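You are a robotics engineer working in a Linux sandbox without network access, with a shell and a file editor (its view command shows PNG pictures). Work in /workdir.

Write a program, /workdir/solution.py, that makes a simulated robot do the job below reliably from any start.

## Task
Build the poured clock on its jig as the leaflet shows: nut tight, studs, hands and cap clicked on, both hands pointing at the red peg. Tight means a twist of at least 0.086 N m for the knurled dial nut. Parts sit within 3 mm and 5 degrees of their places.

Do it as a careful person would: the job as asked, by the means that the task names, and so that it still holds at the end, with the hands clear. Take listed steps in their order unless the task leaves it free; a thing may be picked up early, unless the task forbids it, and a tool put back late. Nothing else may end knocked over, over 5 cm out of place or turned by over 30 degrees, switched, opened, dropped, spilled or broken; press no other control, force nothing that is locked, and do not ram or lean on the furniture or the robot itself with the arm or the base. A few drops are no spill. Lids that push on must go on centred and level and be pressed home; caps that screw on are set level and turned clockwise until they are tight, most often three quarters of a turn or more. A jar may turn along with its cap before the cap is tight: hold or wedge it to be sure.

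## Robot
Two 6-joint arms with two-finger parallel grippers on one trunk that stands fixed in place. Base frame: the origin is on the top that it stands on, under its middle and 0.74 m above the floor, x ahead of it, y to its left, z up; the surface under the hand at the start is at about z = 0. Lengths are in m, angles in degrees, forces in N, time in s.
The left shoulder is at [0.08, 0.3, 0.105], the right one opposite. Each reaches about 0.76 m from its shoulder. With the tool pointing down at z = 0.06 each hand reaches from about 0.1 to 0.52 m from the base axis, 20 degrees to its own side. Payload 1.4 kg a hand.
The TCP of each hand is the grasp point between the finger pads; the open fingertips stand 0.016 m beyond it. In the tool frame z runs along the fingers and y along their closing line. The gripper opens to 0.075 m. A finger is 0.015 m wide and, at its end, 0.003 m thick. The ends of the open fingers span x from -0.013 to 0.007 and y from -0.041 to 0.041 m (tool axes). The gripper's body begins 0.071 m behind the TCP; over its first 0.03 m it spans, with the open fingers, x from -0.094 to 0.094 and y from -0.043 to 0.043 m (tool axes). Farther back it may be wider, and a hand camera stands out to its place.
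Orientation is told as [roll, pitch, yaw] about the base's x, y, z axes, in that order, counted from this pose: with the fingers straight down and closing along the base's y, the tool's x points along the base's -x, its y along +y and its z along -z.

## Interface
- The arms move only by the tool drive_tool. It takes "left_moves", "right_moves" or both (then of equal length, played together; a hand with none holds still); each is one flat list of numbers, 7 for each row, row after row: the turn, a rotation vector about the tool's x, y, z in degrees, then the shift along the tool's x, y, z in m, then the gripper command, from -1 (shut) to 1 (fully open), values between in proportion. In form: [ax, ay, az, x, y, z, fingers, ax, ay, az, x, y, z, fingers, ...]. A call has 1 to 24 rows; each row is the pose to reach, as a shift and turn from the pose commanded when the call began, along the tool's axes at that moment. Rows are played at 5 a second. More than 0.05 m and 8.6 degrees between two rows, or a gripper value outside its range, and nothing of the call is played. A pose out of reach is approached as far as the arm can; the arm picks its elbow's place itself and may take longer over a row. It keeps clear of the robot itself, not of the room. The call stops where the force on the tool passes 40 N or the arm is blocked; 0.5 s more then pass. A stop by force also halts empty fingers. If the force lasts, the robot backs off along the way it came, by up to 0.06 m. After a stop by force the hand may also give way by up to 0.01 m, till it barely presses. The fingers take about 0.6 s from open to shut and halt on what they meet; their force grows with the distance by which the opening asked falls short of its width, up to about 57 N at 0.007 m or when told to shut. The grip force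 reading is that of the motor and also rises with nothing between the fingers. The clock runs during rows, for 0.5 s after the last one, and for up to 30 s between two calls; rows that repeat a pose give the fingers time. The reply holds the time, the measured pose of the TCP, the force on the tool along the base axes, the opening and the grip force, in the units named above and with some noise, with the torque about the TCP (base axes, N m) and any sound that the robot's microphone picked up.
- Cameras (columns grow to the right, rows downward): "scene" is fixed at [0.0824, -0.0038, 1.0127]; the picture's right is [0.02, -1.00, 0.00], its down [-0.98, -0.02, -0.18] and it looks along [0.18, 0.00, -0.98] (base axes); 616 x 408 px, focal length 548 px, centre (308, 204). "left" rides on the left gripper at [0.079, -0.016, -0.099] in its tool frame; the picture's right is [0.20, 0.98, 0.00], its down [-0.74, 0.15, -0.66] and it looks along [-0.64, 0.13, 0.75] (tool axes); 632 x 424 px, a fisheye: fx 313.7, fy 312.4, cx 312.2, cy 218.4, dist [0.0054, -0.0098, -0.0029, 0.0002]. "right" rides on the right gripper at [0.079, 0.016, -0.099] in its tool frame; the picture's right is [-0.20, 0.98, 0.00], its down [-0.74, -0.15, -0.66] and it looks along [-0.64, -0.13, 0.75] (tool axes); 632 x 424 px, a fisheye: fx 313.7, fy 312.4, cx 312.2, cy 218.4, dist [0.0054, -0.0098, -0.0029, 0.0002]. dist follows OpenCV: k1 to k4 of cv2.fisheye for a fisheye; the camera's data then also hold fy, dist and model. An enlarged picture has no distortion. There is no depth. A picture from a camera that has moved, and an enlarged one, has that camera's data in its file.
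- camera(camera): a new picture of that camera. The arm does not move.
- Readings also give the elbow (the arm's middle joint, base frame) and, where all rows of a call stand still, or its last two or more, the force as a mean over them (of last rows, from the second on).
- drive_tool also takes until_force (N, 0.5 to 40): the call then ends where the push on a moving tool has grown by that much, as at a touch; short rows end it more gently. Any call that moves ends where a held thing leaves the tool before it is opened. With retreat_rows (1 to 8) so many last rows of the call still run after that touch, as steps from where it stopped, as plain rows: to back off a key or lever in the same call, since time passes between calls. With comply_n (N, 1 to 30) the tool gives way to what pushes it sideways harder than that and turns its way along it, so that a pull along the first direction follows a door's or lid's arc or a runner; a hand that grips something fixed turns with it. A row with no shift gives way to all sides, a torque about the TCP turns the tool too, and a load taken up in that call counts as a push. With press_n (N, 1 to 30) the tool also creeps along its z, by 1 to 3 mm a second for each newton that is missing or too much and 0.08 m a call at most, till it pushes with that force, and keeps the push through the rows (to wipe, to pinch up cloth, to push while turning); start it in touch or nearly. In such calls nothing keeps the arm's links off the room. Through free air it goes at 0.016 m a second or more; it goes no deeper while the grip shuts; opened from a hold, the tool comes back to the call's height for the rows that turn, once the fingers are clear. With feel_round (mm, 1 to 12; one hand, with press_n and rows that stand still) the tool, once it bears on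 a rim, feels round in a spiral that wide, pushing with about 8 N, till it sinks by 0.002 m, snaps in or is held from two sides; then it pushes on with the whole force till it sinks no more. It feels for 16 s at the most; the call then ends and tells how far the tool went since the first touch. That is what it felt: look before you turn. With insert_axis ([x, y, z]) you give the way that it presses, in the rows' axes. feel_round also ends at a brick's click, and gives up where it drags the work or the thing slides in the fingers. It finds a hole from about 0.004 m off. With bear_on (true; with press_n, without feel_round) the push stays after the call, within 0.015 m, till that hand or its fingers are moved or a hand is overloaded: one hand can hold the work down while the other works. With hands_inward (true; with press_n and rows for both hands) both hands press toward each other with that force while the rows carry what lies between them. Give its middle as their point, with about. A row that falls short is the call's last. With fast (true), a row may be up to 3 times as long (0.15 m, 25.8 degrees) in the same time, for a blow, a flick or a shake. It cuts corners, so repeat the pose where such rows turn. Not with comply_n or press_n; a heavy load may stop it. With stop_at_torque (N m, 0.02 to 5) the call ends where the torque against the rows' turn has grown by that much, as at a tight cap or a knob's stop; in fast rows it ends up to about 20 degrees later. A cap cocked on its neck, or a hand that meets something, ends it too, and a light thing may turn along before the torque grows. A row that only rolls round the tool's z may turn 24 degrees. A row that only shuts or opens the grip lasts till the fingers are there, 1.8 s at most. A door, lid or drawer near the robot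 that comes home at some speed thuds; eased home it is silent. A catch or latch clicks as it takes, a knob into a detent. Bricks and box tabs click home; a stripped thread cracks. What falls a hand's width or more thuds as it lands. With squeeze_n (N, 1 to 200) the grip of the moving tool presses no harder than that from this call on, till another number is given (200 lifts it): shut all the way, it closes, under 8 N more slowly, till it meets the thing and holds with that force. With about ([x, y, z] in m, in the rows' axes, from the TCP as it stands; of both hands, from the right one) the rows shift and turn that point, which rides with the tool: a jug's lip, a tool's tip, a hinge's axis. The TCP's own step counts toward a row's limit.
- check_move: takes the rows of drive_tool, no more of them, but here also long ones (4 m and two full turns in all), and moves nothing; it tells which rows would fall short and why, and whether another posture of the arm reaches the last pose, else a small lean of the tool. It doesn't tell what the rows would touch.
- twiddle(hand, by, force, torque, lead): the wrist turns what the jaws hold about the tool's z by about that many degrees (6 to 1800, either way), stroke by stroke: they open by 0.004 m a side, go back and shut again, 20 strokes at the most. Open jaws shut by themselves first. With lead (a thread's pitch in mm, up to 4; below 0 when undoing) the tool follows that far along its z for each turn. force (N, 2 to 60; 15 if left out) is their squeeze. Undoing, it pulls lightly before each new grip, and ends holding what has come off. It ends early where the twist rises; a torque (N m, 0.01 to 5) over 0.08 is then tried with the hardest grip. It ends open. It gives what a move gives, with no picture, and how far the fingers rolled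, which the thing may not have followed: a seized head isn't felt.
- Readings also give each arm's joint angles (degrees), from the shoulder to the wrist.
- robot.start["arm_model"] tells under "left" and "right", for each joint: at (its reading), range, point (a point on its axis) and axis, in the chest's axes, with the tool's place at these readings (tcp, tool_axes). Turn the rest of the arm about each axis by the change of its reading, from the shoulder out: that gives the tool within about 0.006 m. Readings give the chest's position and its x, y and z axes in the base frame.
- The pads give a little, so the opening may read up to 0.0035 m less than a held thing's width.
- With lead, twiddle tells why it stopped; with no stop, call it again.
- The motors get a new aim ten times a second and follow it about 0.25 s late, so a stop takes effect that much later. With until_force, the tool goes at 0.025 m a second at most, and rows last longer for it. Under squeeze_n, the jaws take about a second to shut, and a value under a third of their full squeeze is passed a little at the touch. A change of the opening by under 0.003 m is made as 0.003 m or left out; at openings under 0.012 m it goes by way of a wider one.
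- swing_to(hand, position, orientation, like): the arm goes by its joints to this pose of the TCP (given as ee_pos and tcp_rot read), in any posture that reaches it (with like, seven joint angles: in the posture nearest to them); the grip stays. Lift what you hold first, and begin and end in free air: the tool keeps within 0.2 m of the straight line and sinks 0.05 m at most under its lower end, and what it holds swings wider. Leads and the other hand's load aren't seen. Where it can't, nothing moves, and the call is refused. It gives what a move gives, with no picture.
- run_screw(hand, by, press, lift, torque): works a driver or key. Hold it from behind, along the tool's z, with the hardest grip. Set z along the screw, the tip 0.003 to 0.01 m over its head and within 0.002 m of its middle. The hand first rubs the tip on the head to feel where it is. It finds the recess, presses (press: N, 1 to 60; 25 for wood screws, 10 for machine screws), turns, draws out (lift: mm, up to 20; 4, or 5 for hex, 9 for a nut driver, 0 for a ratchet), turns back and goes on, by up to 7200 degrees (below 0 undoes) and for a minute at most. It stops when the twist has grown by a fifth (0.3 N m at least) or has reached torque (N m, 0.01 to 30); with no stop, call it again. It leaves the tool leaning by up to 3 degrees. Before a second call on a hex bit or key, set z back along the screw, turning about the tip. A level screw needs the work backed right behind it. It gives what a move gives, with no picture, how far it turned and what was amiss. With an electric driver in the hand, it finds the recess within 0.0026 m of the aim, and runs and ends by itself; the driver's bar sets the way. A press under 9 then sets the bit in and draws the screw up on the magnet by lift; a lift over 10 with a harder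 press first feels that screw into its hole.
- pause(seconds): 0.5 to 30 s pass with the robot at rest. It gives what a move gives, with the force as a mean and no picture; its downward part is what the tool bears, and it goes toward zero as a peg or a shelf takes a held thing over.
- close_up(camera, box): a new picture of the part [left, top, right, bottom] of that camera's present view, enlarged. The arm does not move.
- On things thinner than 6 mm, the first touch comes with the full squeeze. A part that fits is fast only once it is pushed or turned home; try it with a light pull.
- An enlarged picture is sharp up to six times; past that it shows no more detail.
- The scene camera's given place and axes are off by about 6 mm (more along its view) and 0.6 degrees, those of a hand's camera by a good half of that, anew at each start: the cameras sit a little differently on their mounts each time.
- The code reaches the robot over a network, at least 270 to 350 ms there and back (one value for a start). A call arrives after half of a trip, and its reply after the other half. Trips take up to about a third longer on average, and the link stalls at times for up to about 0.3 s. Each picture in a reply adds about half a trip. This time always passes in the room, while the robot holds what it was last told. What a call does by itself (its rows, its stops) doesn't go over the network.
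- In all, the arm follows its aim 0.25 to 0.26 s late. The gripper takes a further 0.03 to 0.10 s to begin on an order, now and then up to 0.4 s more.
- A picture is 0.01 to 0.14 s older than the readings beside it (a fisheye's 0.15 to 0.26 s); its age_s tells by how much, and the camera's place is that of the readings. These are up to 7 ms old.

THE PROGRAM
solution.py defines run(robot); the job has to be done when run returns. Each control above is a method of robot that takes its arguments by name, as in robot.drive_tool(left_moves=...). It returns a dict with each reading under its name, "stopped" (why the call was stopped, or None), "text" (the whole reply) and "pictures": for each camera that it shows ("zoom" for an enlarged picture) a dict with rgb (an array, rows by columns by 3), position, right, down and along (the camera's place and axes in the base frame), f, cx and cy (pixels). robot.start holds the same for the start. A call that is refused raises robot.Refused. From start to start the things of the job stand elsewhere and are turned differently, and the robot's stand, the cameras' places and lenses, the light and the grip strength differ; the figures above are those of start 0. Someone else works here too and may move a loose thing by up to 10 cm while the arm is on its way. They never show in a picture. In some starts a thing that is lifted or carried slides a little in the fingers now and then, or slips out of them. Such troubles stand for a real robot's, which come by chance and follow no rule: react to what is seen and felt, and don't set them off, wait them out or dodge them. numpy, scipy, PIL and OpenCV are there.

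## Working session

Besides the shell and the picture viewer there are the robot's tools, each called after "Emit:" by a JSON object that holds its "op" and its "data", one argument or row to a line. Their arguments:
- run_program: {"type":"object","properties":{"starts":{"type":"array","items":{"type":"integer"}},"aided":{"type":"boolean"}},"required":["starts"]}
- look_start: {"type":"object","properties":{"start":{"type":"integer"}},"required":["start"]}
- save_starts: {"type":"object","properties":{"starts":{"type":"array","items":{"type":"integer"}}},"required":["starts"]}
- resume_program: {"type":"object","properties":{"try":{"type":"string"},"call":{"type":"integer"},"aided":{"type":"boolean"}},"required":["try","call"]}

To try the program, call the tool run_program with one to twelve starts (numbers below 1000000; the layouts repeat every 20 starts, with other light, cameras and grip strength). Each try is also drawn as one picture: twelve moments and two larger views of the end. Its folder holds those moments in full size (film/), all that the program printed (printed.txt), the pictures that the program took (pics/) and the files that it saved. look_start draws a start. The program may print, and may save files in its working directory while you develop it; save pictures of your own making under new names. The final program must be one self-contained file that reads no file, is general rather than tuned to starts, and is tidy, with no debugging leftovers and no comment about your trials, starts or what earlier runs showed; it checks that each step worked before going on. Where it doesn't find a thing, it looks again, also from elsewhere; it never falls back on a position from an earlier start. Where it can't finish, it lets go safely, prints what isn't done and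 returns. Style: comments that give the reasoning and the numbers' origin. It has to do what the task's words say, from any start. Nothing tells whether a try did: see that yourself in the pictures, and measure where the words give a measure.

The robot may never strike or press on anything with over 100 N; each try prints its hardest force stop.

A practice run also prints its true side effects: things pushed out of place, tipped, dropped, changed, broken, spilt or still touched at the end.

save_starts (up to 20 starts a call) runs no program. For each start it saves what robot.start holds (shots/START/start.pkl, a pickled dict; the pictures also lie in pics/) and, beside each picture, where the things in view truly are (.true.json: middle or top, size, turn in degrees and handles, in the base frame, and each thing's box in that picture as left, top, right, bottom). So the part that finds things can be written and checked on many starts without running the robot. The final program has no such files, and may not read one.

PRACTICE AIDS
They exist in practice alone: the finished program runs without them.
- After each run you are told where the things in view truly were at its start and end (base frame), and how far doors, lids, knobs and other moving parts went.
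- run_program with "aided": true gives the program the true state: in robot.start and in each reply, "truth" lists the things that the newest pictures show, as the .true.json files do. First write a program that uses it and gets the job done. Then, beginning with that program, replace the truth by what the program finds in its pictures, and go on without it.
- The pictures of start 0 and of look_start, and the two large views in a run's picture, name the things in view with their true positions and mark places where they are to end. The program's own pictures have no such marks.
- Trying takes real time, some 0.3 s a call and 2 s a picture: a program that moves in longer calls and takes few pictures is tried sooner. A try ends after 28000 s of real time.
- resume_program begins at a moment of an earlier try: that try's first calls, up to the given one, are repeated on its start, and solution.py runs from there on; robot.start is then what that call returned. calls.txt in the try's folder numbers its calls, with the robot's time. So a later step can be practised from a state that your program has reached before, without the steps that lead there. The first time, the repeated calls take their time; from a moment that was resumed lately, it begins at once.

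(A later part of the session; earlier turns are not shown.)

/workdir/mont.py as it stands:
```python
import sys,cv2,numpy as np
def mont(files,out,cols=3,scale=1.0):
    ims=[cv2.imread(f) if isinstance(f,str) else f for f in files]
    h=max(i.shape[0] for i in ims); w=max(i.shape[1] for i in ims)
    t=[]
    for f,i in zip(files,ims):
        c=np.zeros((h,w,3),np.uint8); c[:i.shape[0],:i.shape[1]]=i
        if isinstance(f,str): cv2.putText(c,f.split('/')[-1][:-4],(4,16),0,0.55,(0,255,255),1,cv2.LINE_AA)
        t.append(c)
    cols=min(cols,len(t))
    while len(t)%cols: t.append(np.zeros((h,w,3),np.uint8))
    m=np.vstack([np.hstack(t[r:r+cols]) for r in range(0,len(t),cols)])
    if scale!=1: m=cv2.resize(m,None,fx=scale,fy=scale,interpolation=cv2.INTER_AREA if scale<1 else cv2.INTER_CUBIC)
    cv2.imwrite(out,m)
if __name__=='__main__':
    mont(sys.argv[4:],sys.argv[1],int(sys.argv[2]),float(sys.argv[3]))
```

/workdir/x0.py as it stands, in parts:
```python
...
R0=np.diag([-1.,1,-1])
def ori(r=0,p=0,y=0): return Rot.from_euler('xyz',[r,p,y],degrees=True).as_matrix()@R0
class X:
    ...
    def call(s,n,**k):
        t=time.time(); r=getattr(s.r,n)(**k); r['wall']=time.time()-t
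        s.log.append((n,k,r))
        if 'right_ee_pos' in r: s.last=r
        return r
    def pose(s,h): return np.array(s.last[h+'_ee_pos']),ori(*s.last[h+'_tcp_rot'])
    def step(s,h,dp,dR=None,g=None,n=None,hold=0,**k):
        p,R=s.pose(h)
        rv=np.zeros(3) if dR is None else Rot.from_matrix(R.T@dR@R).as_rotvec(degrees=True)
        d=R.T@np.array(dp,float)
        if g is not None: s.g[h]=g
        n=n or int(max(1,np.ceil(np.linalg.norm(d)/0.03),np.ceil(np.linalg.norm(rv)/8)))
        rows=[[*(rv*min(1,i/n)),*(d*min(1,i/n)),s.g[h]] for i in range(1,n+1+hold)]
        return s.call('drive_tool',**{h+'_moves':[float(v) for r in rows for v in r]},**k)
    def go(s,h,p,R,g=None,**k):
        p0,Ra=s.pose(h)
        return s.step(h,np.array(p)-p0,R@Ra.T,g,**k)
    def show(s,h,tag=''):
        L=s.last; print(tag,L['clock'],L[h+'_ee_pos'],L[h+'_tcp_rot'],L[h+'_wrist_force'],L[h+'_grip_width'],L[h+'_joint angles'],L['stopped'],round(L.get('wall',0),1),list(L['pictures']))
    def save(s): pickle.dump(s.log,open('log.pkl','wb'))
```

```bash
cd /workdir; d=$(ls -d runs/* | tail -1); ls $d; cut -c1-330 $d/printed.txt
```

```text
calls.txt
film
film.png
log.pkl
pics
printed.txt
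solution.py
/workdir/runs/005_start6 True
clock: 1.5
left_ee_pos: [0.3988, 0.297, 0.1325]
left_tcp_rot: [-0.3, -0.3, 0.2]
left_wrist_force: [-0.6, -0.5, 0.4]
left_ft_torque: [0.02, 0.05, -0.01]
left_grip_width: 0.075
left_finger_force: 0.1
left_joint angles: [0.3, 24.8, 0.0, 72.4, 82.4, 89.7, 0.6]
left_elbow: [0.1909, 0.2989, 0.3448]
right_ee_pos: [0.3, -0.2509, 0.1296]
right_tcp_rot: [0.3, 0.2, 0.0]
right_wrist_force: [3.3, 1.3, 1.3]
right_ft_torque: [0.03, 0.01, 0.04]
right_grip_width: 0.075
right_finger_force: 0.1
right_joint angles: [9.6, 3.7, 0.0, 99.8, 76.7, 89.7, 9.6]
right_elbow: [0.096, -0.2939, 0.3678]
right joints allow a turn about the tool's z of: [110.0, -130.0]
chest position: [-0.0001, -0.0, 0.1049]
chest axes: [[1.0, 0.0, 0.0], [0.0, 1.0, 0.0], [0.0, 0.0, 1.0]]
dict_keys(['stopped', 'text', 'clock', 'left_ee_pos', 'left_tcp_rot', 'left_wrist_force', 'left_ft_torque', 'left_grip_width', 'left_finger_force', 'left_joint angles', 'left_elbow', 'right_ee_pos', 'right_tcp_rot', 'right_wrist_force', 'right_ft_torque', 'right_grip_width', 'right_finger_force', 'right_joint angles', 'right_elb
 1.5 [0.3, -0.2509, 0.1296] [0.3, 0.2, 0.0] [3.3, 1.3, 1.3] 0.075 [9.6, 3.7, 0.0, 99.8, 76.7, 89.7, 9.6] None 0.6 []
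taken
dict_keys(['stopped', 'text', 'taken', 'truth', 'pictures', 'wall']) 0.822138786315918
0 1 3.1 [0.3002, -0.2503, 0.1305] [0.3, -0.1, 0.2] [-1.7, -1.3, -1.0] 0.075 [9.7, 3.4, 0.0, 99.9, 76.6, 89.7, 9.6] None 0.4 []
0 1 4.3 [0.3003, -0.25, 0.1305] [0.3, -0.1, 0.2] [-1.5, 0.0, -2.3] 0.075 [9.8, 3.4, 0.0, 99.9, 76.5, 89.7, 9.6] None 0.3 []
0 1 5.3 [0.3017, -0.2498, 0.1304] [0.3, -0.2, 0.3] [-3.3, -0.8, -1.8] 0.075 [9.9, 3.7, 0.0, 99.5, 76.6, 89.7, 9.6] None 0.3 []
0 1 6.4 [0.3027, -0.2497, 0.1303] [0.3, -0.2, 0.2] [-3.5, -0.1, -2.0] 0.075 [9.8, 3.9, 0.0, 99.3, 76.6, 89.7, 9.6] None 0.4 []
0 1 7.5 [0.3036, -0.2499, 0.1294] [0.3, -0.1, 0.1] [-3.5, -1.5, -1.2] 0.075 [9.8, 4.2, 0.0, 99.2, 76.5, 89.7, 9.6] None 0.3 []
0 1 8.6 [0.3045, -0.2499, 0.1295] [0.3, -0.1, 0.1] [-2.9, -1.3, -1.7] 0.075 [9.7, 4.4, 0.0, 99.0, 76.5, 89.7, 9.6] None 0.3 []
0 -1 9.7 [0.3046, -0.2499, 0.1296] [0.3, -0.1, 0.1] [-3.1, -0.6, -2.1] 0.075 [9.7, 4.4, 0.0, 99.0, 76.5, 89.7, 9.6] None 0.4 []
0 -1 10.8 [0.3044, -0.2495, 0.1296] [0.3, -0.1, 0.2] [2.3, -0.3, 0.6] 0.075 [9.8, 4.3, 0.0, 99.0, 76.5, 89.7, 9.6] None 0.3 []
0 -1 11.9 [0.3032, -0.2499, 0.1295] [0.3, -0.1, 0.2] [2.5, 1.5, 0.5] 0.075 [9.8, 4.1, 0.0, 99.3, 76.5, 89.7, 9.6] None 0.5 []
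0 -1 13.0 [0.3029, -0.2493, 0.13] [0.3, -0.2, 0.3] [3.3, -0.5, 1.2] 0.075 [9.9, 3.9, 0.0, 99.4, 76.5, 89.7, 9.7] None 0.3 []
0 -1 14.1 [0.3018, -0.2495, 0.13] [0.3, -0.2, 0.2] [2.8, 0.2, 1.2] 0.075 [9.9, 3.7, 0.0, 99.6, 76.4, 89.7, 9.7] None 0.3 []
0 -1 15.2 [0.3005, -0.2494, 0.1299] [0.3, -0.1, 0.2] [2.7, 0.1, 1.6] 0.075 [10.0, 3.5, 0.0, 99.9, 76.4, 89.7, 9.7] None 0.3 []
0 -1 16.2 [0.2991, -0.2499, 0.1297] [0.3, -0.1, 0.2] [4.2, 1.0, 1.1] 0.075 [9.9, 3.2, 0.0, 100.2, 76.4, 89.7, 9.7] None 0.3 []
0 -1 17.3 [0.2984, -0.2494, 0.1298] [0.3, -0.1, 0.3] [2.7, 0.5, 1.2] 0.075 [10.0, 3.0, 0.0, 100.4, 76.4, 89.7, 9.8] None 0.4 []
0 -1 18.4 [0.297, -0.2498, 0.1295] [0.3, -0.1, 0.2] [3.0, -0.4, 1.5] 0.075 [10.0, 2.8, 0.0, 100.7, 76.4, 89.7, 9.8] None 0.3 []
0 -1 19.4 [0.2957, -0.2497, 0.1294] [0.3, 0.0, 0.3] [3.4, 0.7, 0.9] 0.075 [10.1, 2.6, 0.0, 101.0, 76.4, 89.7, 9.9] None 0.4 []
1 1 20.5 [0.2956, -0.2497, 0.1294] [0.3, 0.0, 0.3] [3.0, 0.0, 1.3] 0.075 [10.1, 2.6, 0.0, 101.0, 76.4, 89.7, 9.8] None 0.3 []
1 1 21.6 [0.2958, -0.2483, 0.1293] [0.3, 0.0, 0.3] [0.1, -1.4, -0.9] 0.075 [10.3, 2.6, 0.0, 101.0, 76.4, 89.7, 10.1] None 0.3 []
1 1 22.7 [0.2955, -0.2474, 0.1295] [0.3, -0.1, 0.3] [2.0, -0.2, 0.8] 0.075 [10.5, 2.6, 0.0, 101.0, 76.4, 89.7, 10.3] None 0.5 []
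1 1 23.8 [0.2954, -0.2462, 0.1294] [0.3, -0.1, 0.3] [1.2, 0.0, 0.5] 0.075 [10.7, 2.6, 0.0, 101.0, 76.4, 89.7, 10.5] None 0.3 []
1 1 24.9 [0.2952, -0.2454, 0.1294] [0.3, 0.0, 0.3] [-3.0, -1.8, -2.3] 0.075 [10.9, 2.6, 0.0, 100.9, 76.4, 89.7, 10.7] None 0.3 []
1 1 26.0 [0.2952, -0.2445, 0.1296] [0.3, -0.1, 0.3] [1.1, -0.2, 0.6] 0.075 [11.1, 2.6, 0.0, 100.9, 76.4, 89.7, 10.9] None 0.3 []
1 -1 27.1 [0.2953, -0.2447, 0.1296] [0.3, -0.1, 0.3] [-1.7, -1.3, -0.9] 0.075 [11.1, 2.6, 0.0, 100.9, 76.4, 89.7, 10.9] None 0.3 []
1 -1 28.2 [0.2955, -0.2455, 0.1296] [0.3, -0.1, 0.1] [0.3, 0.0, 0.1] 0.075 [10.9, 2.6, 0.0, 100.9, 76.4, 89.7, 10.8] None 0.5 []
1 -1 29.3 [0.2956, -0.246, 0.1296] [0.3, -0.1, 0.0] [-0.1, 0.2, 0.2] 0.075 [10.8, 2.6, 0.0, 100.9, 76.4, 89.7, 10.8] None 0.3 []
1 -1 30.3 [0.2958, -0.2477, 0.1294] [0.3, -0.1, -0.2] [1.1, 0.5, 0.6] 0.075 [10.4, 2.6, 0.0, 100.9, 76.4, 89.7, 10.6] None 0.3 []
1 -1 31.6 [0.2954, -0.2479, 0.1292] [0.3, 0.0, -0.2] [2.2, 1.1, 1.1] 0.075 [10.4, 2.5, 0.0, 101.0, 76.3, 89.7, 10.6] None 0.3 []
1 -1 32.7 [0.2959, -0.2492, 0.1294] [0.3, 0.0, -0.2] [2.7, 1.6, 2.0] 0.075 [10.1, 2.5, 0.0, 101.1, 76.3, 89.7, 10.3] None 0.3 []
1 -1 33.7 [0.2958, -0.2504, 0.1293] [0.3, 0.0, -0.2] [-0.1, 0.4, -1.5] 0.075 [9.9, 2.5, 0.0, 101.0, 76.4, 89.7, 10.1] None 0.4 []
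1 -1 34.8 [0.2954, -0.2513, 0.1292] [0.3, -0.1, -0.2] [2.2, 1.3, 0.9] 0.075 [9.7, 2.3, 0.0, 101.2, 76.3, 89.7, 9.9] None 0.3 []
1 -1 35.9 [0.2955, -0.2525, 0.1294] [0.3, -0.1, -0.2] [0.1, 1.0, -1.3] 0.075 [9.4, 2.3, 0.0, 101.2, 76.3, 89.7, 9.6] None 0.3 []
1 -1 36.9 [0.2955, -0.2526, 0.1294] [0.3, -0.1, -0.2] [-0.1, 0.9, -1.8] 0.075 [9.4, 2.3, 0.0, 101.2, 76.3, 89.7, 9.6] None 0.3 []
2 1 38.0 [0.2959, -0.2532, 0.13] [0.3, -0.2, -0.1] [-0.9, 0.2, -1.7] 0.075 [9.3, 2.2, 0.0, 101.2, 76.3, 89.7, 9.4] None 0.3 []
2 1 39.1 [0.2959, -0.2537, 0.131] [0.3, -0.2, -0.2] [-0.7, 0.3, -0.9] 0.075 [9.2, 2.2, 0.0, 100.9, 76.6, 89.7, 9.4] None 0.4 []
2 1 40.2 [0.296, -0.254, 0.1327] [0.3, -0.3, -0.2] [-1.1, 0.1, -1.5] 0.075 [9.2, 2.2, 0.0, 100.6, 76.9, 89.7, 9.4] None 0.3 []
2 1 41.4 [0.2962, -0.2536, 0.1334] [0.3, -0.3, -0.1] [-3.2, 0.0, -2.3] 0.075 [9.2, 2.2, 0.0, 100.3, 77.1, 89.7, 9.4] None 0.3 []
2 1 42.5 [0.2965, -0.2534, 0.1348] [0.3, -0.3, -0.1] [-2.0, -0.8, -3.0] 0.075 [9.2, 2.3, 0.0, 100.0, 77.3, 89.7, 9.3] None 0.3 []
2 1 43.6 [0.2961, -0.2534, 0.1353] [0.3, -0.3, -0.1] [-2.8, -0.1, -3.4] 0.075 [9.3, 2.3, 0.0, 99.9, 77.5, 89.7, 9.3] None 0.3 []
2 -1 44.6 [0.2962, -0.2536, 0.1353] [0.3, -0.3, -0.1] [0.4, 0.2, 0.5] 0.075 [9.2, 2.3, 0.0, 99.9, 77.5, 89.7, 9.3] None 0.4 []
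2 -1 45.7 [0.2957, -0.2537, 0.1346] [0.3, -0.2, -0.1] [1.2, 1.2, 1.4] 0.075 [9.3, 2.3, 0.0, 100.1, 77.4, 89.7, 9.4] None 0.3 []
2 -1 46.8 [0.295, -0.2539, 0.1324] [0.3, 0.0, -0.1] [3.8, 1.1, 0.9] 0.075 [9.2, 2.3, 0.0, 100.5, 77.2, 89.7, 9.3] None 0.3 []
2 -1 47.9 [0.2954, -0.2536, 0.1319] [0.3, -0.1, -0.1] [1.7, 0.5, 1.5] 0.075 [9.3, 2.3, 0.0, 100.6, 77.0, 89.7, 9.4] None 0.3 []
2 -1 49.0 [0.2953, -0.2536, 0.1319] [0.3, -0.1, -0.1] [2.2, -0.2, 0.6] 0.075 [9.3, 2.3, 0.0, 100.6, 77.0, 89.7, 9.4] None 0.3 []
2 -1 50.1 [0.2955, -0.2541, 0.1305] [0.3, -0.1, -0.1] [1.7, 0.7, 1.8] 0.075 [9.2, 2.3, 0.0, 101.0, 76.6, 89.7, 9.3] None 0.4 []
2 -1 51.1 [0.2956, -0.2536, 0.1296] [0.3, -0.1, 0.0] [0.4, 0.5, 1.1] 0.075 [9.3, 2.3, 0.0, 101.3, 76.3, 89.7, 9.3] None 0.3 []
2 -1 52.2 [0.2948, -0.2535, 0.1286] [0.3, 0.0, 0.0] [3.0, -0.8, 2.2] 0.075 [9.3, 2.3, 0.0, 101.5, 76.2, 89.7, 9.3] None 0.3 []
2 -1 53.3 [0.2953, -0.2532, 0.1277] [0.3, -0.1, 0.0] [1.6, 0.3, 1.2] 0.075 [9.3, 2.3, 0.0, 101.7, 76.0, 89.7, 9.3] None 0.3 []
2 -1 54.4 [0.2955, -0.2542, 0.1261] [0.3, -0.1, -0.1] [1.9, 0.1, 1.7] 0.075 [9.2, 2.3, 0.0, 102.0, 75.6, 89.7, 9.3] None 0.3 []
```

```bash
cd /workdir; cat >> x0.py <<'E'
import builtins
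_f=open('dbg.txt','a')
def print(*a): builtins.print(*a,file=_f,flush=True)
def _goto(s,h,p,R,g=None,it=1):
    p0,Ra=s.pose(h); p=np.array(p,float)
    rv=Rot.from_matrix(R@Ra.T).as_rotvec(degrees=True)
    k=int(np.ceil(np.linalg.norm(rv)/150))
    for i in range(k-1):
        p1,R1=s.pose(h)
        s.go(h,p0+(p-p0)*(i+1)/k,Rot.from_rotvec(rv*(i+1)/k,degrees=True).as_matrix()@Ra,g)
    for i in range(it): r=s.go(h,p,R,g,hold=1)
    return r
X.goto=_goto
E
cat x0.py > solution.py; cat >> solution.py <<'E'
def run(robot):
    x=X(robot)
    P=[(.30,-.25,.13,0,0,0),(.25,-.25,.15,0,0,0),(.30,-.25,.08,0,0,0),(.35,-.20,.10,0,0,40),(.35,-.25,.10,0,0,90),(.35,-.30,.10,0,0,-45),(.33,-.30,.10,0,0,-90),
       (.33,-.25,.10,0,-25,0),(.33,-.25,.10,25,0,0),(.33,-.25,.10,-25,0,0),(.33,-.15,.12,0,0,0),(.31,0,.12,0,0,0),(.31,0,.12,0,0,50),(.31,0,.12,0,0,100),(.31,0,.12,0,0,150),(.31,0,.12,0,0,50),(.31,0,.12,0,0,-50),
       (.36,0,.12,0,0,0),(.26,0,.12,0,0,0),(.31,0,.12,0,-30,50),(.31,.08,.12,0,-30,60),(.25,-.1,.12,0,0,30),(.40,-.30,.13,0,0,0)]
    for h,sg in (('right',1),('left',-1)):
        for (a,b,c,r,p,y) in P:
            x.goto(h,[a,b*sg,c],ori(r*sg,p,y*sg)); x.show(h)
            x.call('camera',camera=h)
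            x.call('close_up',camera=h,box=[160,0,470,260])
    h='right'
    for yaw,g in ((0,1),(45,1),(90,1),(90,-1),(0,-1)):
        x.goto(h,[.30,-.36,.10],ori(0,0,yaw),g); x.step(h,[0,0,0],hold=3)
        c=robot.start['pictures']['scene']; d=np.array([.30,-.36,.12])-c['position']
        u=c['cx']+c['f']*d@c['right']/(d@c['along']); v=c['cy']+c['f']*d@c['down']/(d@c['along'])
        x.call('close_up',camera='scene',box=[int(u-90),int(v-60),int(u+90),int(v+60)])
    x.call('close_up',camera=h,box=[260,130,366,236])
    x.save()
E
```

```text
(no output)
```

Emit:
{"op": "run_program", "data": {
  "starts": [6],
  "aided": true
}}

```text
start 6: the program ran to its end; ended at 189 s after 154 calls; force stops 0; side effects: none; picture: runs/006_start6/film.png
truly, at the start (base frame, m): clock jig middle [0.312, -0.003, 0.023], turned -90.0 degrees; clock movement middle [0.369, -0.418, 0.027], turned -15.0 degrees; rubber washer middle [0.307, -0.253, 0.018], turned -90.0 degrees; poured clock face middle [0.308, 0.227, 0.034], turned -99.0 degrees; knurled dial nut middle [0.252, -0.338, 0.013], turned -90.0 degrees; hour stud middle [0.247, -0.158, 0.02], turned -90.0 degrees; hour stud middle [0.247, -0.2, 0.02], turned -90.0 degrees; hour stud middle [0.247, -0.242, 0.02], turned -90.0 degrees; hour stud middle [0.247, -0.284, 0.02], turned -90.0 degrees; short hour hand middle [0.391, -0.253, 0.02], turned -90.0 degrees; long minute hand middle [0.377, -0.308, 0.02], turned -90.0 degrees; centre cap middle [0.291, -0.302, 0.014], turned 52.0 degrees; clock parts board middle [0.327, -0.253, 0.011], turned -90.0 degrees; clock face board middle [0.308, 0.227, 0.016], turned -99.0 degrees; purple t-shirt middle [0.568, 0.397, 0.035], its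 own corners (two of the hem, then the upper outer ends) [[0.649, 0.392, 0.002], [0.573, 0.374, 0.001], [0.552, 0.495, 0.001], [0.629, 0.324, 0.003]], the middle of its top edge [0.476, 0.45, 0.002], 17% lying open; pair of blue shorts middle [0.583, -0.434, 0.034], its own corners (two of the hem, then the upper outer ends) [[0.629, -0.444, 0.001], [0.62, -0.315, 0.001], [0.516, -0.316, 0.006], [0.49, -0.464, 0.002]], the middle of its top edge [0.563, -0.358, 0.001], 18% lying open
truly, at the end (base frame, m): clock jig middle [0.312, -0.003, 0.023], turned -90.0 degrees; clock movement middle [0.369, -0.418, 0.027], turned -15.0 degrees; rubber washer middle [0.307, -0.253, 0.018], turned -90.0 degrees; poured clock face middle [0.308, 0.227, 0.034], turned -99.0 degrees; knurled dial nut middle [0.252, -0.338, 0.013], turned -90.0 degrees; hour stud middle [0.247, -0.158, 0.02], turned -90.0 degrees; hour stud middle [0.247, -0.2, 0.02], turned -90.0 degrees; hour stud middle [0.247, -0.242, 0.02], turned -90.0 degrees; hour stud middle [0.247, -0.284, 0.02], turned -90.0 degrees; short hour hand middle [0.391, -0.253, 0.02], turned -90.0 degrees; long minute hand middle [0.377, -0.308, 0.02], turned -90.0 degrees; centre cap middle [0.291, -0.302, 0.014], turned 52.0 degrees; clock parts board middle [0.327, -0.253, 0.011], turned -90.0 degrees; clock face board middle [0.308, 0.227, 0.016], turned -99.0 degrees; purple t-shirt middle [0.568, 0.397, 0.035], its own corners (two of the hem, then the upper outer ends) [[0.649, 0.392, 0.002], [0.573, 0.374, 0.001], [0.552, 0.495, 0.001], [0.629, 0.324, 0.003]], the middle of its top edge [0.476, 0.45, 0.002], 17% lying open; pair of blue shorts middle [0.583, -0.434, 0.034], its own corners (two of the hem, then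 the upper outer ends) [[0.629, -0.444, 0.001], [0.62, -0.315, 0.001], [0.516, -0.316, 0.006], [0.49, -0.464, 0.002]], the middle of its top edge [0.563, -0.358, 0.001], 18% lying open
```

```bash
cd /workdir; d=$(ls -d runs/* | tail -1); echo $d; cut -c1-150 $d/dbg.txt | head -23;  python3 - <<E
import pickle,cv2,numpy as np
from mont import mont
L=pickle.load(open('$d/log.pkl','rb'))
z=[r['pictures']['zoom']['rgb'][:,:,::-1] for n,k,r in L if n=='close_up']
g=lambda i:(255*(i/255.)**0.6).astype(np.uint8)
mont([g(i) for i in z[-6:-1]]+[cv2.resize(g(z[-1]),(408,408))],'v/a.png',3)
print([ (k,r['pictures']['zoom']['rgb'].shape,{a:b for a,b in r['pictures']['zoom'].items() if a!='rgb'}) for n,k,r in L if n=='close_up'][0])
E
```

```text
runs/006_start6
 1.7 [0.2995, -0.2505, 0.1296] [0.3, 0.2, 0.0] [2.6, 1.2, 0.9] 0.075 [9.7, 3.6, 0.0, 99.9, 76.7, 89.7, 9.7] None 0.6 []
 4.3 [0.2502, -0.2489, 0.1507] [0.1, -0.3, 0.4] [3.5, -0.7, 2.7] 0.075 [12.3, -7.1, 0.0, 105.4, 81.4, 89.9, 11.8] None 0.5 []
 7.1 [0.2988, -0.251, 0.079] [-0.3, 0.1, -0.3] [-0.5, -0.1, 1.3] 0.075 [10.0, 4.3, 0.0, 110.7, 65.2, 90.3, 10.3] None 0.6 []
 10.5 [0.3513, -0.2007, 0.0998] [-0.2, -0.2, 39.4] [-2.8, -0.4, -2.3] 0.075 [21.4, 16.9, 0.0, 90.8, 72.1, 90.1, -18.0] None 0.7 []
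 14.1 [0.3506, -0.2487, 0.1001] [0.6, 0.2, 90.4] [2.8, 1.6, 1.0] 0.075 [18.2, 8.2, 0.0, 101.5, 70.9, 90.0, -72.2] None 0.8 []
 19.6 [0.3495, -0.3004, 0.1007] [0.4, 0.0, -44.6] [-4.2, 1.0, -1.8] 0.075 [-5.7, 11.0, 0.0, 98.0, 70.7, 89.7, 38.9] None 1.4 []
 23.0 [0.3311, -0.3, 0.0998] [0.1, 0.0, -89.9] [0.4, 0.9, -0.3] 0.075 [-9.2, 0.8, 0.0, 109.5, 69.6, 90.0, 80.6] None 0.7 []
 27.6 [0.329, -0.2507, 0.1] [0.0, -24.8, -0.8] [2.6, 0.8, 1.2] 0.075 [11.8, -12.5, 0.0, 122.2, 46.0, 95.3, 11.5] None 1.1 []
 30.8 [0.3303, -0.2505, 0.1001] [24.5, -0.3, -0.1] [-2.2, 1.2, -1.1] 0.075 [-3.6, 10.1, 0.0, 102.6, 68.6, 65.5, -3.9] None 0.6 []
 34.4 [0.3308, -0.2488, 0.0996] [-24.2, 0.1, 1.0] [-2.0, -1.7, -1.1] 0.075 [21.0, 17.0, 0.0, 94.3, 77.5, 112.6, 21.7] None 0.8 []
 37.4 [0.33, -0.152, 0.118] [-0.6, 0.4, -0.3] [1.6, 0.2, -0.8] 0.075 [25.4, 17.0, 0.0, 86.6, 77.0, 90.4, 25.7] None 0.6 []
 40.8 [0.311, 0.0011, 0.1226] [0.4, -0.8, 0.1] [-4.3, -4.5, -2.1] 0.075 [45.7, 34.4, 0.0, 60.1, 84.7, 90.3, 45.6] None 0.8 []
 44.4 [0.3095, -0.0003, 0.1179] [0.2, 0.1, 49.4] [4.5, 4.1, 2.5] 0.075 [50.0, 39.2, 0.0, 53.5, 87.5, 89.8, 0.6] None 0.8 []
 47.9 [0.3094, 0.0008, 0.1201] [0.4, 0.4, 99.9] [3.9, 5.2, 2.2] 0.075 [54.9, 35.8, 0.0, 58.7, 86.2, 90.0, -45.0] None 0.7 []
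 51.5 [0.3117, 0.0002, 0.1205] [-0.1, -0.1, 150.2] [2.1, 3.1, 0.7] 0.075 [56.4, 25.8, 0.0, 73.8, 80.3, 89.9, -93.7] None 0.8 []
 56.3 [0.3088, -0.0005, 0.1205] [0.1, -0.3, 50.6] [2.0, 2.9, 1.1] 0.075 [50.3, 38.7, 0.0, 53.6, 87.4, 89.9, -0.3] None 1.2 []
 61.1 [0.3101, 0.0003, 0.1193] [-0.6, -0.2, -50.2] [3.4, 3.2, 1.6] 0.075 [43.8, 26.1, 0.0, 73.7, 80.8, 90.2, 94.0] None 1.1 []
 64.3 [0.3489, -0.0002, 0.1193] [0.5, -0.5, -11.0] [-6.6, -5.8, -3.2] 0.075 [41.3, 40.8, 0.0, 50.2, 88.2, 90.1, 52.3] None 0.7 []
 67.0 [0.2601, 0.0002, 0.119] [-0.1, 0.0, -0.2] [3.2, 4.0, 1.1] 0.075 [50.9, 25.9, 0.0, 74.0, 80.2, 90.1, 51.1] None 0.5 []
 70.8 [0.3093, -0.0019, 0.1193] [0.2, -29.9, 49.8] [2.7, 3.7, 1.2] 0.075 [50.0, 7.7, 0.0, 99.9, 42.5, 89.9, 0.2] None 0.8 []
 73.7 [0.3102, 0.0808, 0.1226] [-0.2, -30.8, 60.1] [-3.1, -3.8, -2.4] 0.075 [56.4, 21.9, 0.0, 81.5, 45.8, 88.3, -3.2] None 0.6 []
 77.3 [0.2516, -0.1006, 0.1198] [-0.4, 0.3, 30.5] [-0.1, -0.3, 0.5] 0.075 [44.2, 10.6, 0.0, 94.3, 75.5, 90.3, 13.7] None 0.8 []
 81.3 [0.3974, -0.3004, 0.1304] [0.0, 0.1, -0.5] [-5.5, -0.3, -2.8] 0.075 [-0.1, 24.8, 0.0, 73.0, 82.2, 90.0, 0.4] None 0.9 []
({'camera': 'right', 'box': [160, 0, 470, 260]}, (632, 632, 3), {'position': array([ 0.2218, -0.2338,  0.2288]), 'right': array([0.2019, 0.9794, 0.0035]), 'down': array([ 0.7416, -0.1552,  0.6527]), 'along': array([ 0.6398, -0.1291, -0.7576]), 'f': 473.1, 'cx': 308.7, 'cy': 505.8, 'age_s': 0.214})
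```

View /workdir/v/a.png

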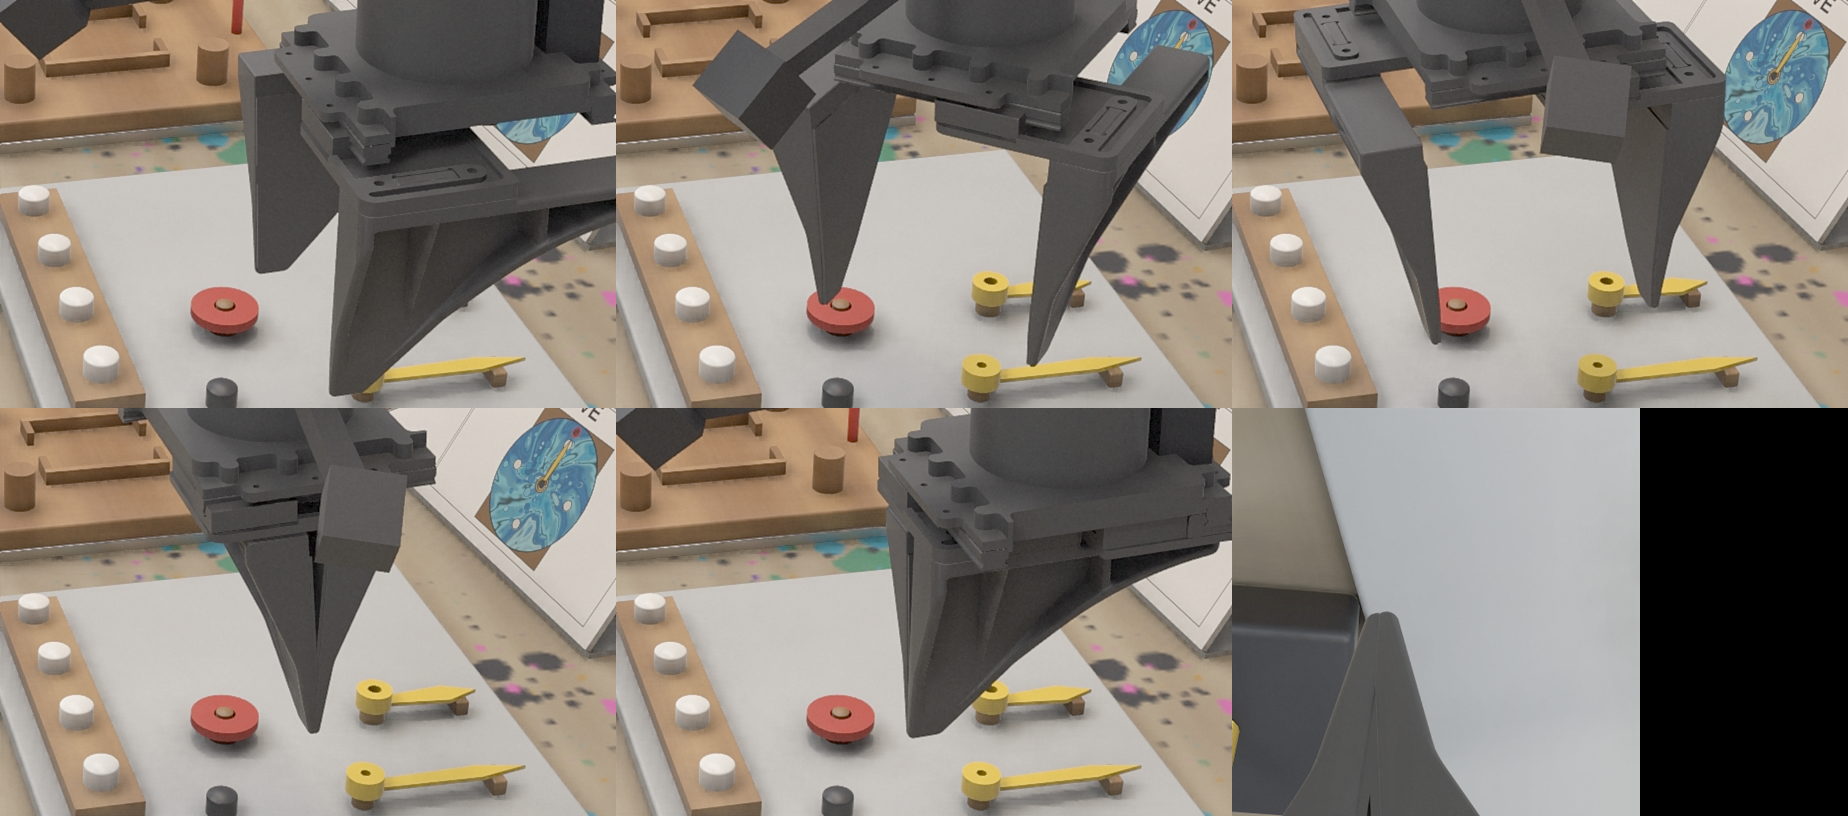

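```bash
cd /workdir; cat > an1.py <<'E'
import pickle,sys,numpy as np
from scipy.spatial.transform import Rotation as Rot
from scipy.optimize import least_squares
L=pickle.load(open(sys.argv[1]+'/log.pkl','rb'))
def proj(c,Rc,pc,X):
    v=(X-pc)@Rc
    if c.get('model')=='fisheye':
        r=np.hypot(v[:,0],v[:,1]); th=np.arctan2(r,v[:,2]); k=c['dist']
        td=th*(1+k[0]*th**2+k[1]*th**4+k[2]*th**6+k[3]*th**8)
        return np.c_[c['cx']+c['f']*td*v[:,0]/r,c['cy']+c['fy']*td*v[:,1]/r]
    return np.c_[c['cx']+c['f']*v[:,0]/v[:,2],c['cy']+c['f']*v[:,1]/v[:,2]]
def corners(t):
    s=np.array(t['size'])/2; C=np.array([[a,b,c] for a in(-1,1) for b in(-1,1) for c in(-1,1)])*s
    return C@Rot.from_euler('z',t['yaw'],degrees=True).as_matrix().T+t['centre']
if __name__=='__main__':
  k=0
  for n,a,r in L:
    if n in('camera','close_up') and a['camera']!='scene':
        c=list(r['pictures'].values())[0]; Rc=np.c_[c['right'],c['down'],c['along']]; pc=c['position']
        T=r['truth']
        k+=1
        if k<5:
            print(n,type(T), r.keys())
            for t in (T if isinstance(T,list) else T['things']):
                if 'size' in t:
                    u=proj(c,Rc,pc,corners(t)); print(t['name'],t.get('box'),np.round([*u.min(0),*u.max(0)]))
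E
python3 an1.py runs/006_start6 2>&1 | head -40
```

```text
camera <class 'list'> dict_keys(['stopped', 'text', 'taken', 'truth', 'pictures', 'wall'])
clock jig None [503. -11. 655. 207.]
clock movement None [107. 184. 192. 268.]
rubber washer None [285.  97. 332. 141.]
poured clock face None [643.  25. 713. 173.]
knurled dial nut None [158.  58. 198.  96.]
hour stud None [419.   9. 448.  32.]
hour stud None [357.  13. 386.  38.]
hour stud None [293.  22. 320.  49.]
hour stud None [228.  36. 258.  65.]
short hour hand None [314. 180. 343. 236.]
long minute hand None [240. 166. 283. 242.]
centre cap None [227.  99. 250. 124.]
clock parts board None [111. -15. 478. 261.]
clock face board None [616.  -2. 714. 179.]
clock leaflet None [376. 186. 726. 520.]
close_up <class 'list'> dict_keys(['stopped', 'text', '1.51 times; it has an f, cx and cy of its own', 'truth', 'pictures', 'wall'])
clock jig None [ 640. -289. 1735.  486.]
clock movement None [-55. 447. 118. 587.]
rubber washer None [266. 311. 339. 385.]
poured clock face None [1185. -701. 3576.  362.]
knurled dial nut None [ 32. 221. 115. 295.]
hour stud None [506. 102. 567. 165.]
hour stud None [389. 133. 437. 194.]
hour stud None [275. 163. 321. 221.]
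hour stud None [163. 190. 217. 247.]
short hour hand None [312. 447. 355. 532.]
long minute hand None [197. 425. 265. 542.]
centre cap None [172. 312. 210. 356.]
clock parts board None [-86.   1. 667. 573.]
clock face board None [1024. -907. 3990.  390.]
clock leaflet None [ 407.  423. 3878. 1459.]
camera <class 'list'> dict_keys(['stopped', 'text', 'taken', 'truth', 'pictures', 'wall'])
clock jig None [486.  42. 638. 231.]
clock movement None [140. 206. 213. 281.]
rubber washer None [299. 143. 338. 178.]
poured clock face None [620.  59. 702. 192.]
knurled dial nut None [188. 106. 223. 138.]
hour stud None [415.  68. 439.  91.]
hour stud None [362.  73. 386.  98.]
```

```bash
cd /workdir; python3 - <<E
import pickle,cv2,numpy as np
from mont import mont
L=pickle.load(open('runs/006_start6/log.pkl','rb'))
z=[list(r['pictures'].values())[0]['rgb'][:,:,::-1] for n,k,r in L if n=='camera']
mont([z[i] for i in (0,2,4,12,19,20,23,27,30)],'v/a.png',3)
print(L[2][2]['truth'][:2])
E
```

```text
[{'name': 'clock jig', 'centre': [0.312, -0.003, 0.023], 'size': [0.15, 0.18, 0.046], 'yaw': -90.0, 'tilt': 0, 'foot_top_z': [0.0, 0.046]}, {'name': 'clock movement', 'centre': [0.369, -0.418, 0.027], 'size': [0.056, 0.056, 0.054], 'yaw': -15.0, 'tilt': 0, 'foot_top_z': [0.0, 0.055]}]
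```

View /workdir/v/a.png

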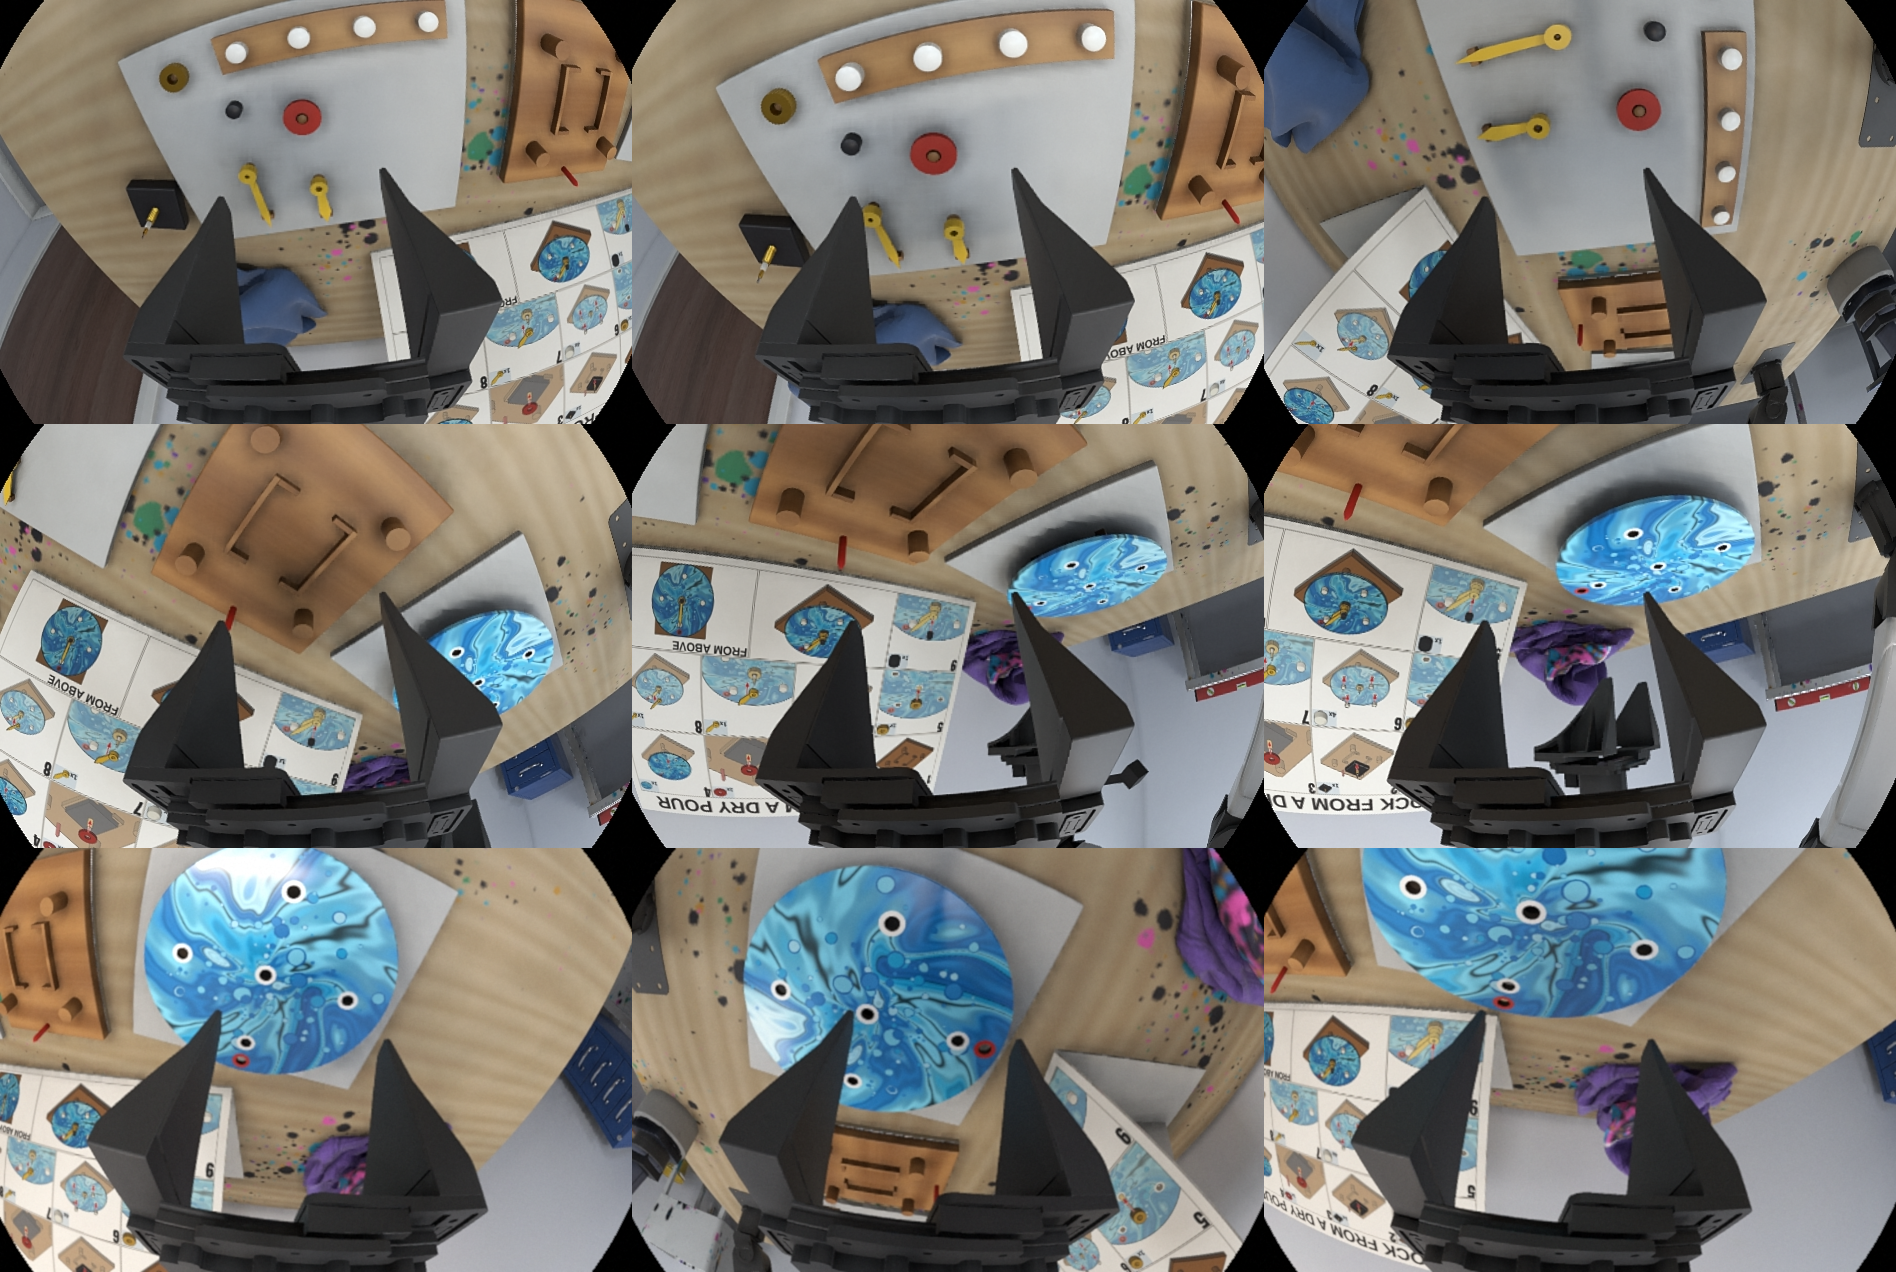

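```bash
cd /workdir; cat > ba.py <<'E'
import pickle,sys,numpy as np,cv2,itertools
from scipy.spatial.transform import Rotation as Rot
from scipy.optimize import least_squares
import scipy.sparse as sp, scipy.sparse.linalg as spl
from an1 import proj
np.set_printoptions(precision=2,suppress=True,linewidth=200)
def rays(c,uv):
    if c.get('model')=='fisheye':
        x=(uv[:,0]-c['cx'])/c['f']; y=(uv[:,1]-c['cy'])/c['fy']; td=np.hypot(x,y)+1e-12; k=c['dist']; th=td.copy()
        for _ in range(8): th=td/(1+k[0]*th**2+k[1]*th**4+k[2]*th**6+k[3]*th**8)
        return np.c_[np.sin(th)*x/td,np.sin(th)*y/td,np.cos(th)]
    v=np.c_[(uv[:,0]-c['cx'])/c['f'],(uv[:,1]-c['cy'])/c['f'],np.ones(len(uv))]
    return v/np.linalg.norm(v,axis=1)[:,None]
def load(d):
    L=pickle.load(open(d+'/log.pkl','rb')); V=[]; last=L[0][2]
    for n,a,r in L:
        if 'right_ee_pos' in r: last=r
        if n=='camera' and a['camera']!='scene':
            h=a['camera']; c=r['pictures'][h]
            Rc=Rot.from_matrix(np.c_[c['right'],c['down'],c['along']]).as_matrix()
            V.append(dict(h=h,c=c,R=Rc,p=c['position'].copy(),q=np.array(last[h+'_joint angles']),tcp=np.array(last[h+'_ee_pos']),rot=last[h+'_tcp_rot'],F=last[h+'_wrist_force']))
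    return L[0][2],V
if __name__=='__main__':
    S,V=load(sys.argv[1]); sift=cv2.SIFT_create(1500,contrastThreshold=0.02,enable_precise_upscale=True)
    masks={}
    for h in('left','right'):
        st=np.array([cv2.cvtColor(v['c']['rgb'],cv2.COLOR_RGB2GRAY) for v in V if v['h']==h])
        m=(np.percentile(st,70,axis=0)>85).astype(np.uint8); masks[h]=cv2.erode(m,np.ones((15,15)))
    for v in V:
        c=v['c']; g=cv2.cvtColor(c['rgb'],cv2.COLOR_RGB2GRAY); m=masks[v['h']]
        # rectified on table
        s=0.0008; X,Y=np.meshgrid(np.arange(0.0,0.7,s),np.arange(-0.6,0.6,s)); P=np.c_[X.ravel(),Y.ravel(),np.full(X.size,0.01)]
        P[:,1]*=-1
        uv=proj(c,v['R'],v['p'],P).astype(np.float32).reshape(*X.shape,2)
        ok=(np.linalg.norm(P-v['p'],axis=1)<0.42).reshape(X.shape)
        im=cv2.remap(g,uv,None,cv2.INTER_CUBIC); mm=cv2.remap(m,uv,None,cv2.INTER_NEAREST)*ok
        k,d=sift.detectAndCompute(im,cv2.erode(mm.astype(np.uint8),np.ones((9,9))))
        pt=np.array([a.pt for a in k]); P=np.c_[pt[:,0]*s,0.6-pt[:,1]*s,np.full(len(pt),0.01)]
        u1=proj(c,v['R'],v['p'],P)
        k2,d2=sift.detectAndCompute(g,m); u2=np.array([a.pt for a in k2])
        v['uv']=np.r_[u1,u2]; v['d']=np.r_[d,d2]; v['ray']=rays(c,v['uv']); v['n1']=len(u1)
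    par={}
    def find(a):
        while par.setdefault(a,a)!=a: a=par[a]
        return a
    bf=cv2.BFMatcher()
    for i,j in itertools.combinations(range(len(V)),2):
        a,b=V[i],V[j]; M=[]
        for sa,sb in((slice(0,a['n1']),slice(0,b['n1'])),(slice(a['n1'],None),slice(b['n1'],None))):
            M+=[(m.queryIdx+sa.start,m.trainIdx+sb.start) for m,n in bf.knnMatch(a['d'][sa],b['d'][sb],k=2) if m.distance<0.7*n.distance]
        if len(M)<15: continue
        M=np.array(M); ra=a['ray'][M[:,0]]; rb=b['ray'][M[:,1]]
        E,inl=cv2.findEssentialMat(ra[:,:2]/ra[:,2:],rb[:,:2]/rb[:,2:],np.eye(3),cv2.RANSAC,0.999,0.003)
        if inl is None or inl.sum()<12: continue
        for x,y in M[inl.ravel()>0]: par[find((i,x))]=find((j,y))
    T={}
    for a in list(par): T.setdefault(find(a),[]).append(a)
    T=[t for t in T.values() if len(t)>=3 and len({a for a,b in t})==len(t)]
    print(len(T),sum(map(len,T)))
    pickle.dump(([{k:x for k,x in v.items() if k not in('d',)} for v in V],T,S['arm_model']),open('ba.pkl','wb'))
E
time python3 ba.py runs/006_start6
cat > ba2.py <<'E'
from ba import *
V,T,AM=pickle.load(open('ba.pkl','rb'))
ci=np.array([a for t in T for a,b in t]); pi=np.array([k for k,t in enumerate(T) for _ in t]); ray=np.array([V[a]['ray'][b] for t in T for a,b in t])
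R=np.array([v['R'] for v in V]); p=np.array([v['p'] for v in V])
def tri(R,p):
    d=np.einsum('nij,nj->ni',R[ci],ray); A=np.eye(3)-d[:,:,None]*d[:,None,:]
    AA=np.zeros((len(T),3,3)); bb=np.zeros((len(T),3)); np.add.at(AA,pi,A); np.add.at(bb,pi,np.einsum('nij,nj->ni',A,p[ci]))
    return np.linalg.solve(AA+1e-4*np.eye(3),(bb+1e-4*np.array([.35,0,0]))[...,None])[...,0]
X=tri(R,p); R0=R.copy(); p0=p.copy()
def sk(v): 
    z=np.zeros(len(v)); return np.stack([np.stack([z,-v[:,2],v[:,1]],1),np.stack([v[:,2],z,-v[:,0]],1),np.stack([-v[:,1],v[:,0],z],1)],1)
n=len(V)
for it,sc in enumerate([.05]*4+[.02]*4+[.006]*4+[.002]*12):
    w_=X[pi]-p[ci]; D=np.linalg.norm(w_,axis=1); u=w_/D[:,None]; d=np.einsum('nij,nj->ni',R[ci],ray)
    r=u-d; e=np.linalg.norm(r,axis=1); w=1/np.sqrt(1+(e/sc)**2)/0.002
    Pm=(np.eye(3)-u[:,:,None]*u[:,None,:])/D[:,None,None]
    Jc=np.concatenate([sk(d),-Pm],2)*w[:,None,None]; Jx=Pm*w[:,None,None]
    N=len(ci); rows=np.arange(3*N).reshape(N,3)
    J=sp.coo_matrix((np.r_[Jc.ravel(),Jx.ravel()],(np.r_[np.repeat(rows,6),np.repeat(rows,3)],np.r_[np.tile(ci[:,None]*6+np.arange(6),(1,3)).ravel(),np.tile(6*n+pi[:,None]*3+np.arange(3),(1,3)).ravel()])),shape=(3*N,6*n+3*len(T))).tocsr()
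    pr=np.r_[np.tile([1/.1]*3+[1/.02]*3,n)**2,np.full(3*len(T),4.)]
    dev=np.r_[np.c_[Rot.from_matrix(R@R0.transpose(0,2,1)).as_rotvec(),p-p0].ravel(),np.zeros(3*len(T))]
    dx=spl.spsolve((J.T@J+sp.diags(pr)).tocsc(),-J.T@(r*w[:,None]).ravel()-pr*dev,permc_spec='MMD_AT_PLUS_A')
    c=dx[:6*n].reshape(n,6); R=Rot.from_rotvec(c[:,:3]).as_matrix()@R; p=p+c[:,3:]; X=X+dx[6*n:].reshape(-1,3)
print('med px',np.median(e)*313)
# level on table plane
good=np.array([np.max(e[pi==k])<0.004 for k in range(len(T))])
from scipy.optimize import least_squares
m=good&(abs(X[:,2])<0.02)&(X[:,0]<0.48)
f=least_squares(lambda a:X[m,2]-a[0]*X[m,0]-a[1]*X[m,1]-a[2],[0,0,0],loss='cauchy',f_scale=0.001); print('plane',f.x*1000,m.sum(),np.median(abs(f.fun))*1000)
a=f.x; Q=Rot.from_rotvec([-a[1],a[0],0]).as_matrix(); X=X@Q.T-[0,0,a[2]]; p=p@Q.T-[0,0,a[2]]; R=Q@R
print(np.histogram(X[good&(X[:,0]<0.45),2]*1000,np.arange(-5,45,1.))[0])
for i,v in enumerate(V):
    dR=R[i]@R0[i].T; print(v['h'][0],v['q'][[0,1,3,4,5,6]],(ci==i).sum(),Rot.from_matrix(dR).as_rotvec(degrees=True),(p[i]+dR@(v['tcp']-p0[i])-v['tcp'])*1000)
    v['Rt']=R[i]; v['pt']=p[i]; v['n']=(ci==i).sum()
pickle.dump((V,AM,X[good]),open('ba2.pkl','wb'))
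E
time python3 ba2.py
```

```text
4543 26818
real	1m2.878s
user	1m15.325s
sys	0m3.230s
Traceback (most recent call last):
  File "/workdir/ba2.py", line 1, in <module>
    from ba import *
  File "/workdir/ba.py", line 5, in <module>
    from an1 import proj
  File "/workdir/an1.py", line 4, in <module>
    L=pickle.load(open(sys.argv[1]+'/log.pkl','rb'))
                       ~~~~~~~~^^^
IndexError: list index out of range

real	0m0.259s
user	0m0.418s
sys	0m0.031s
```

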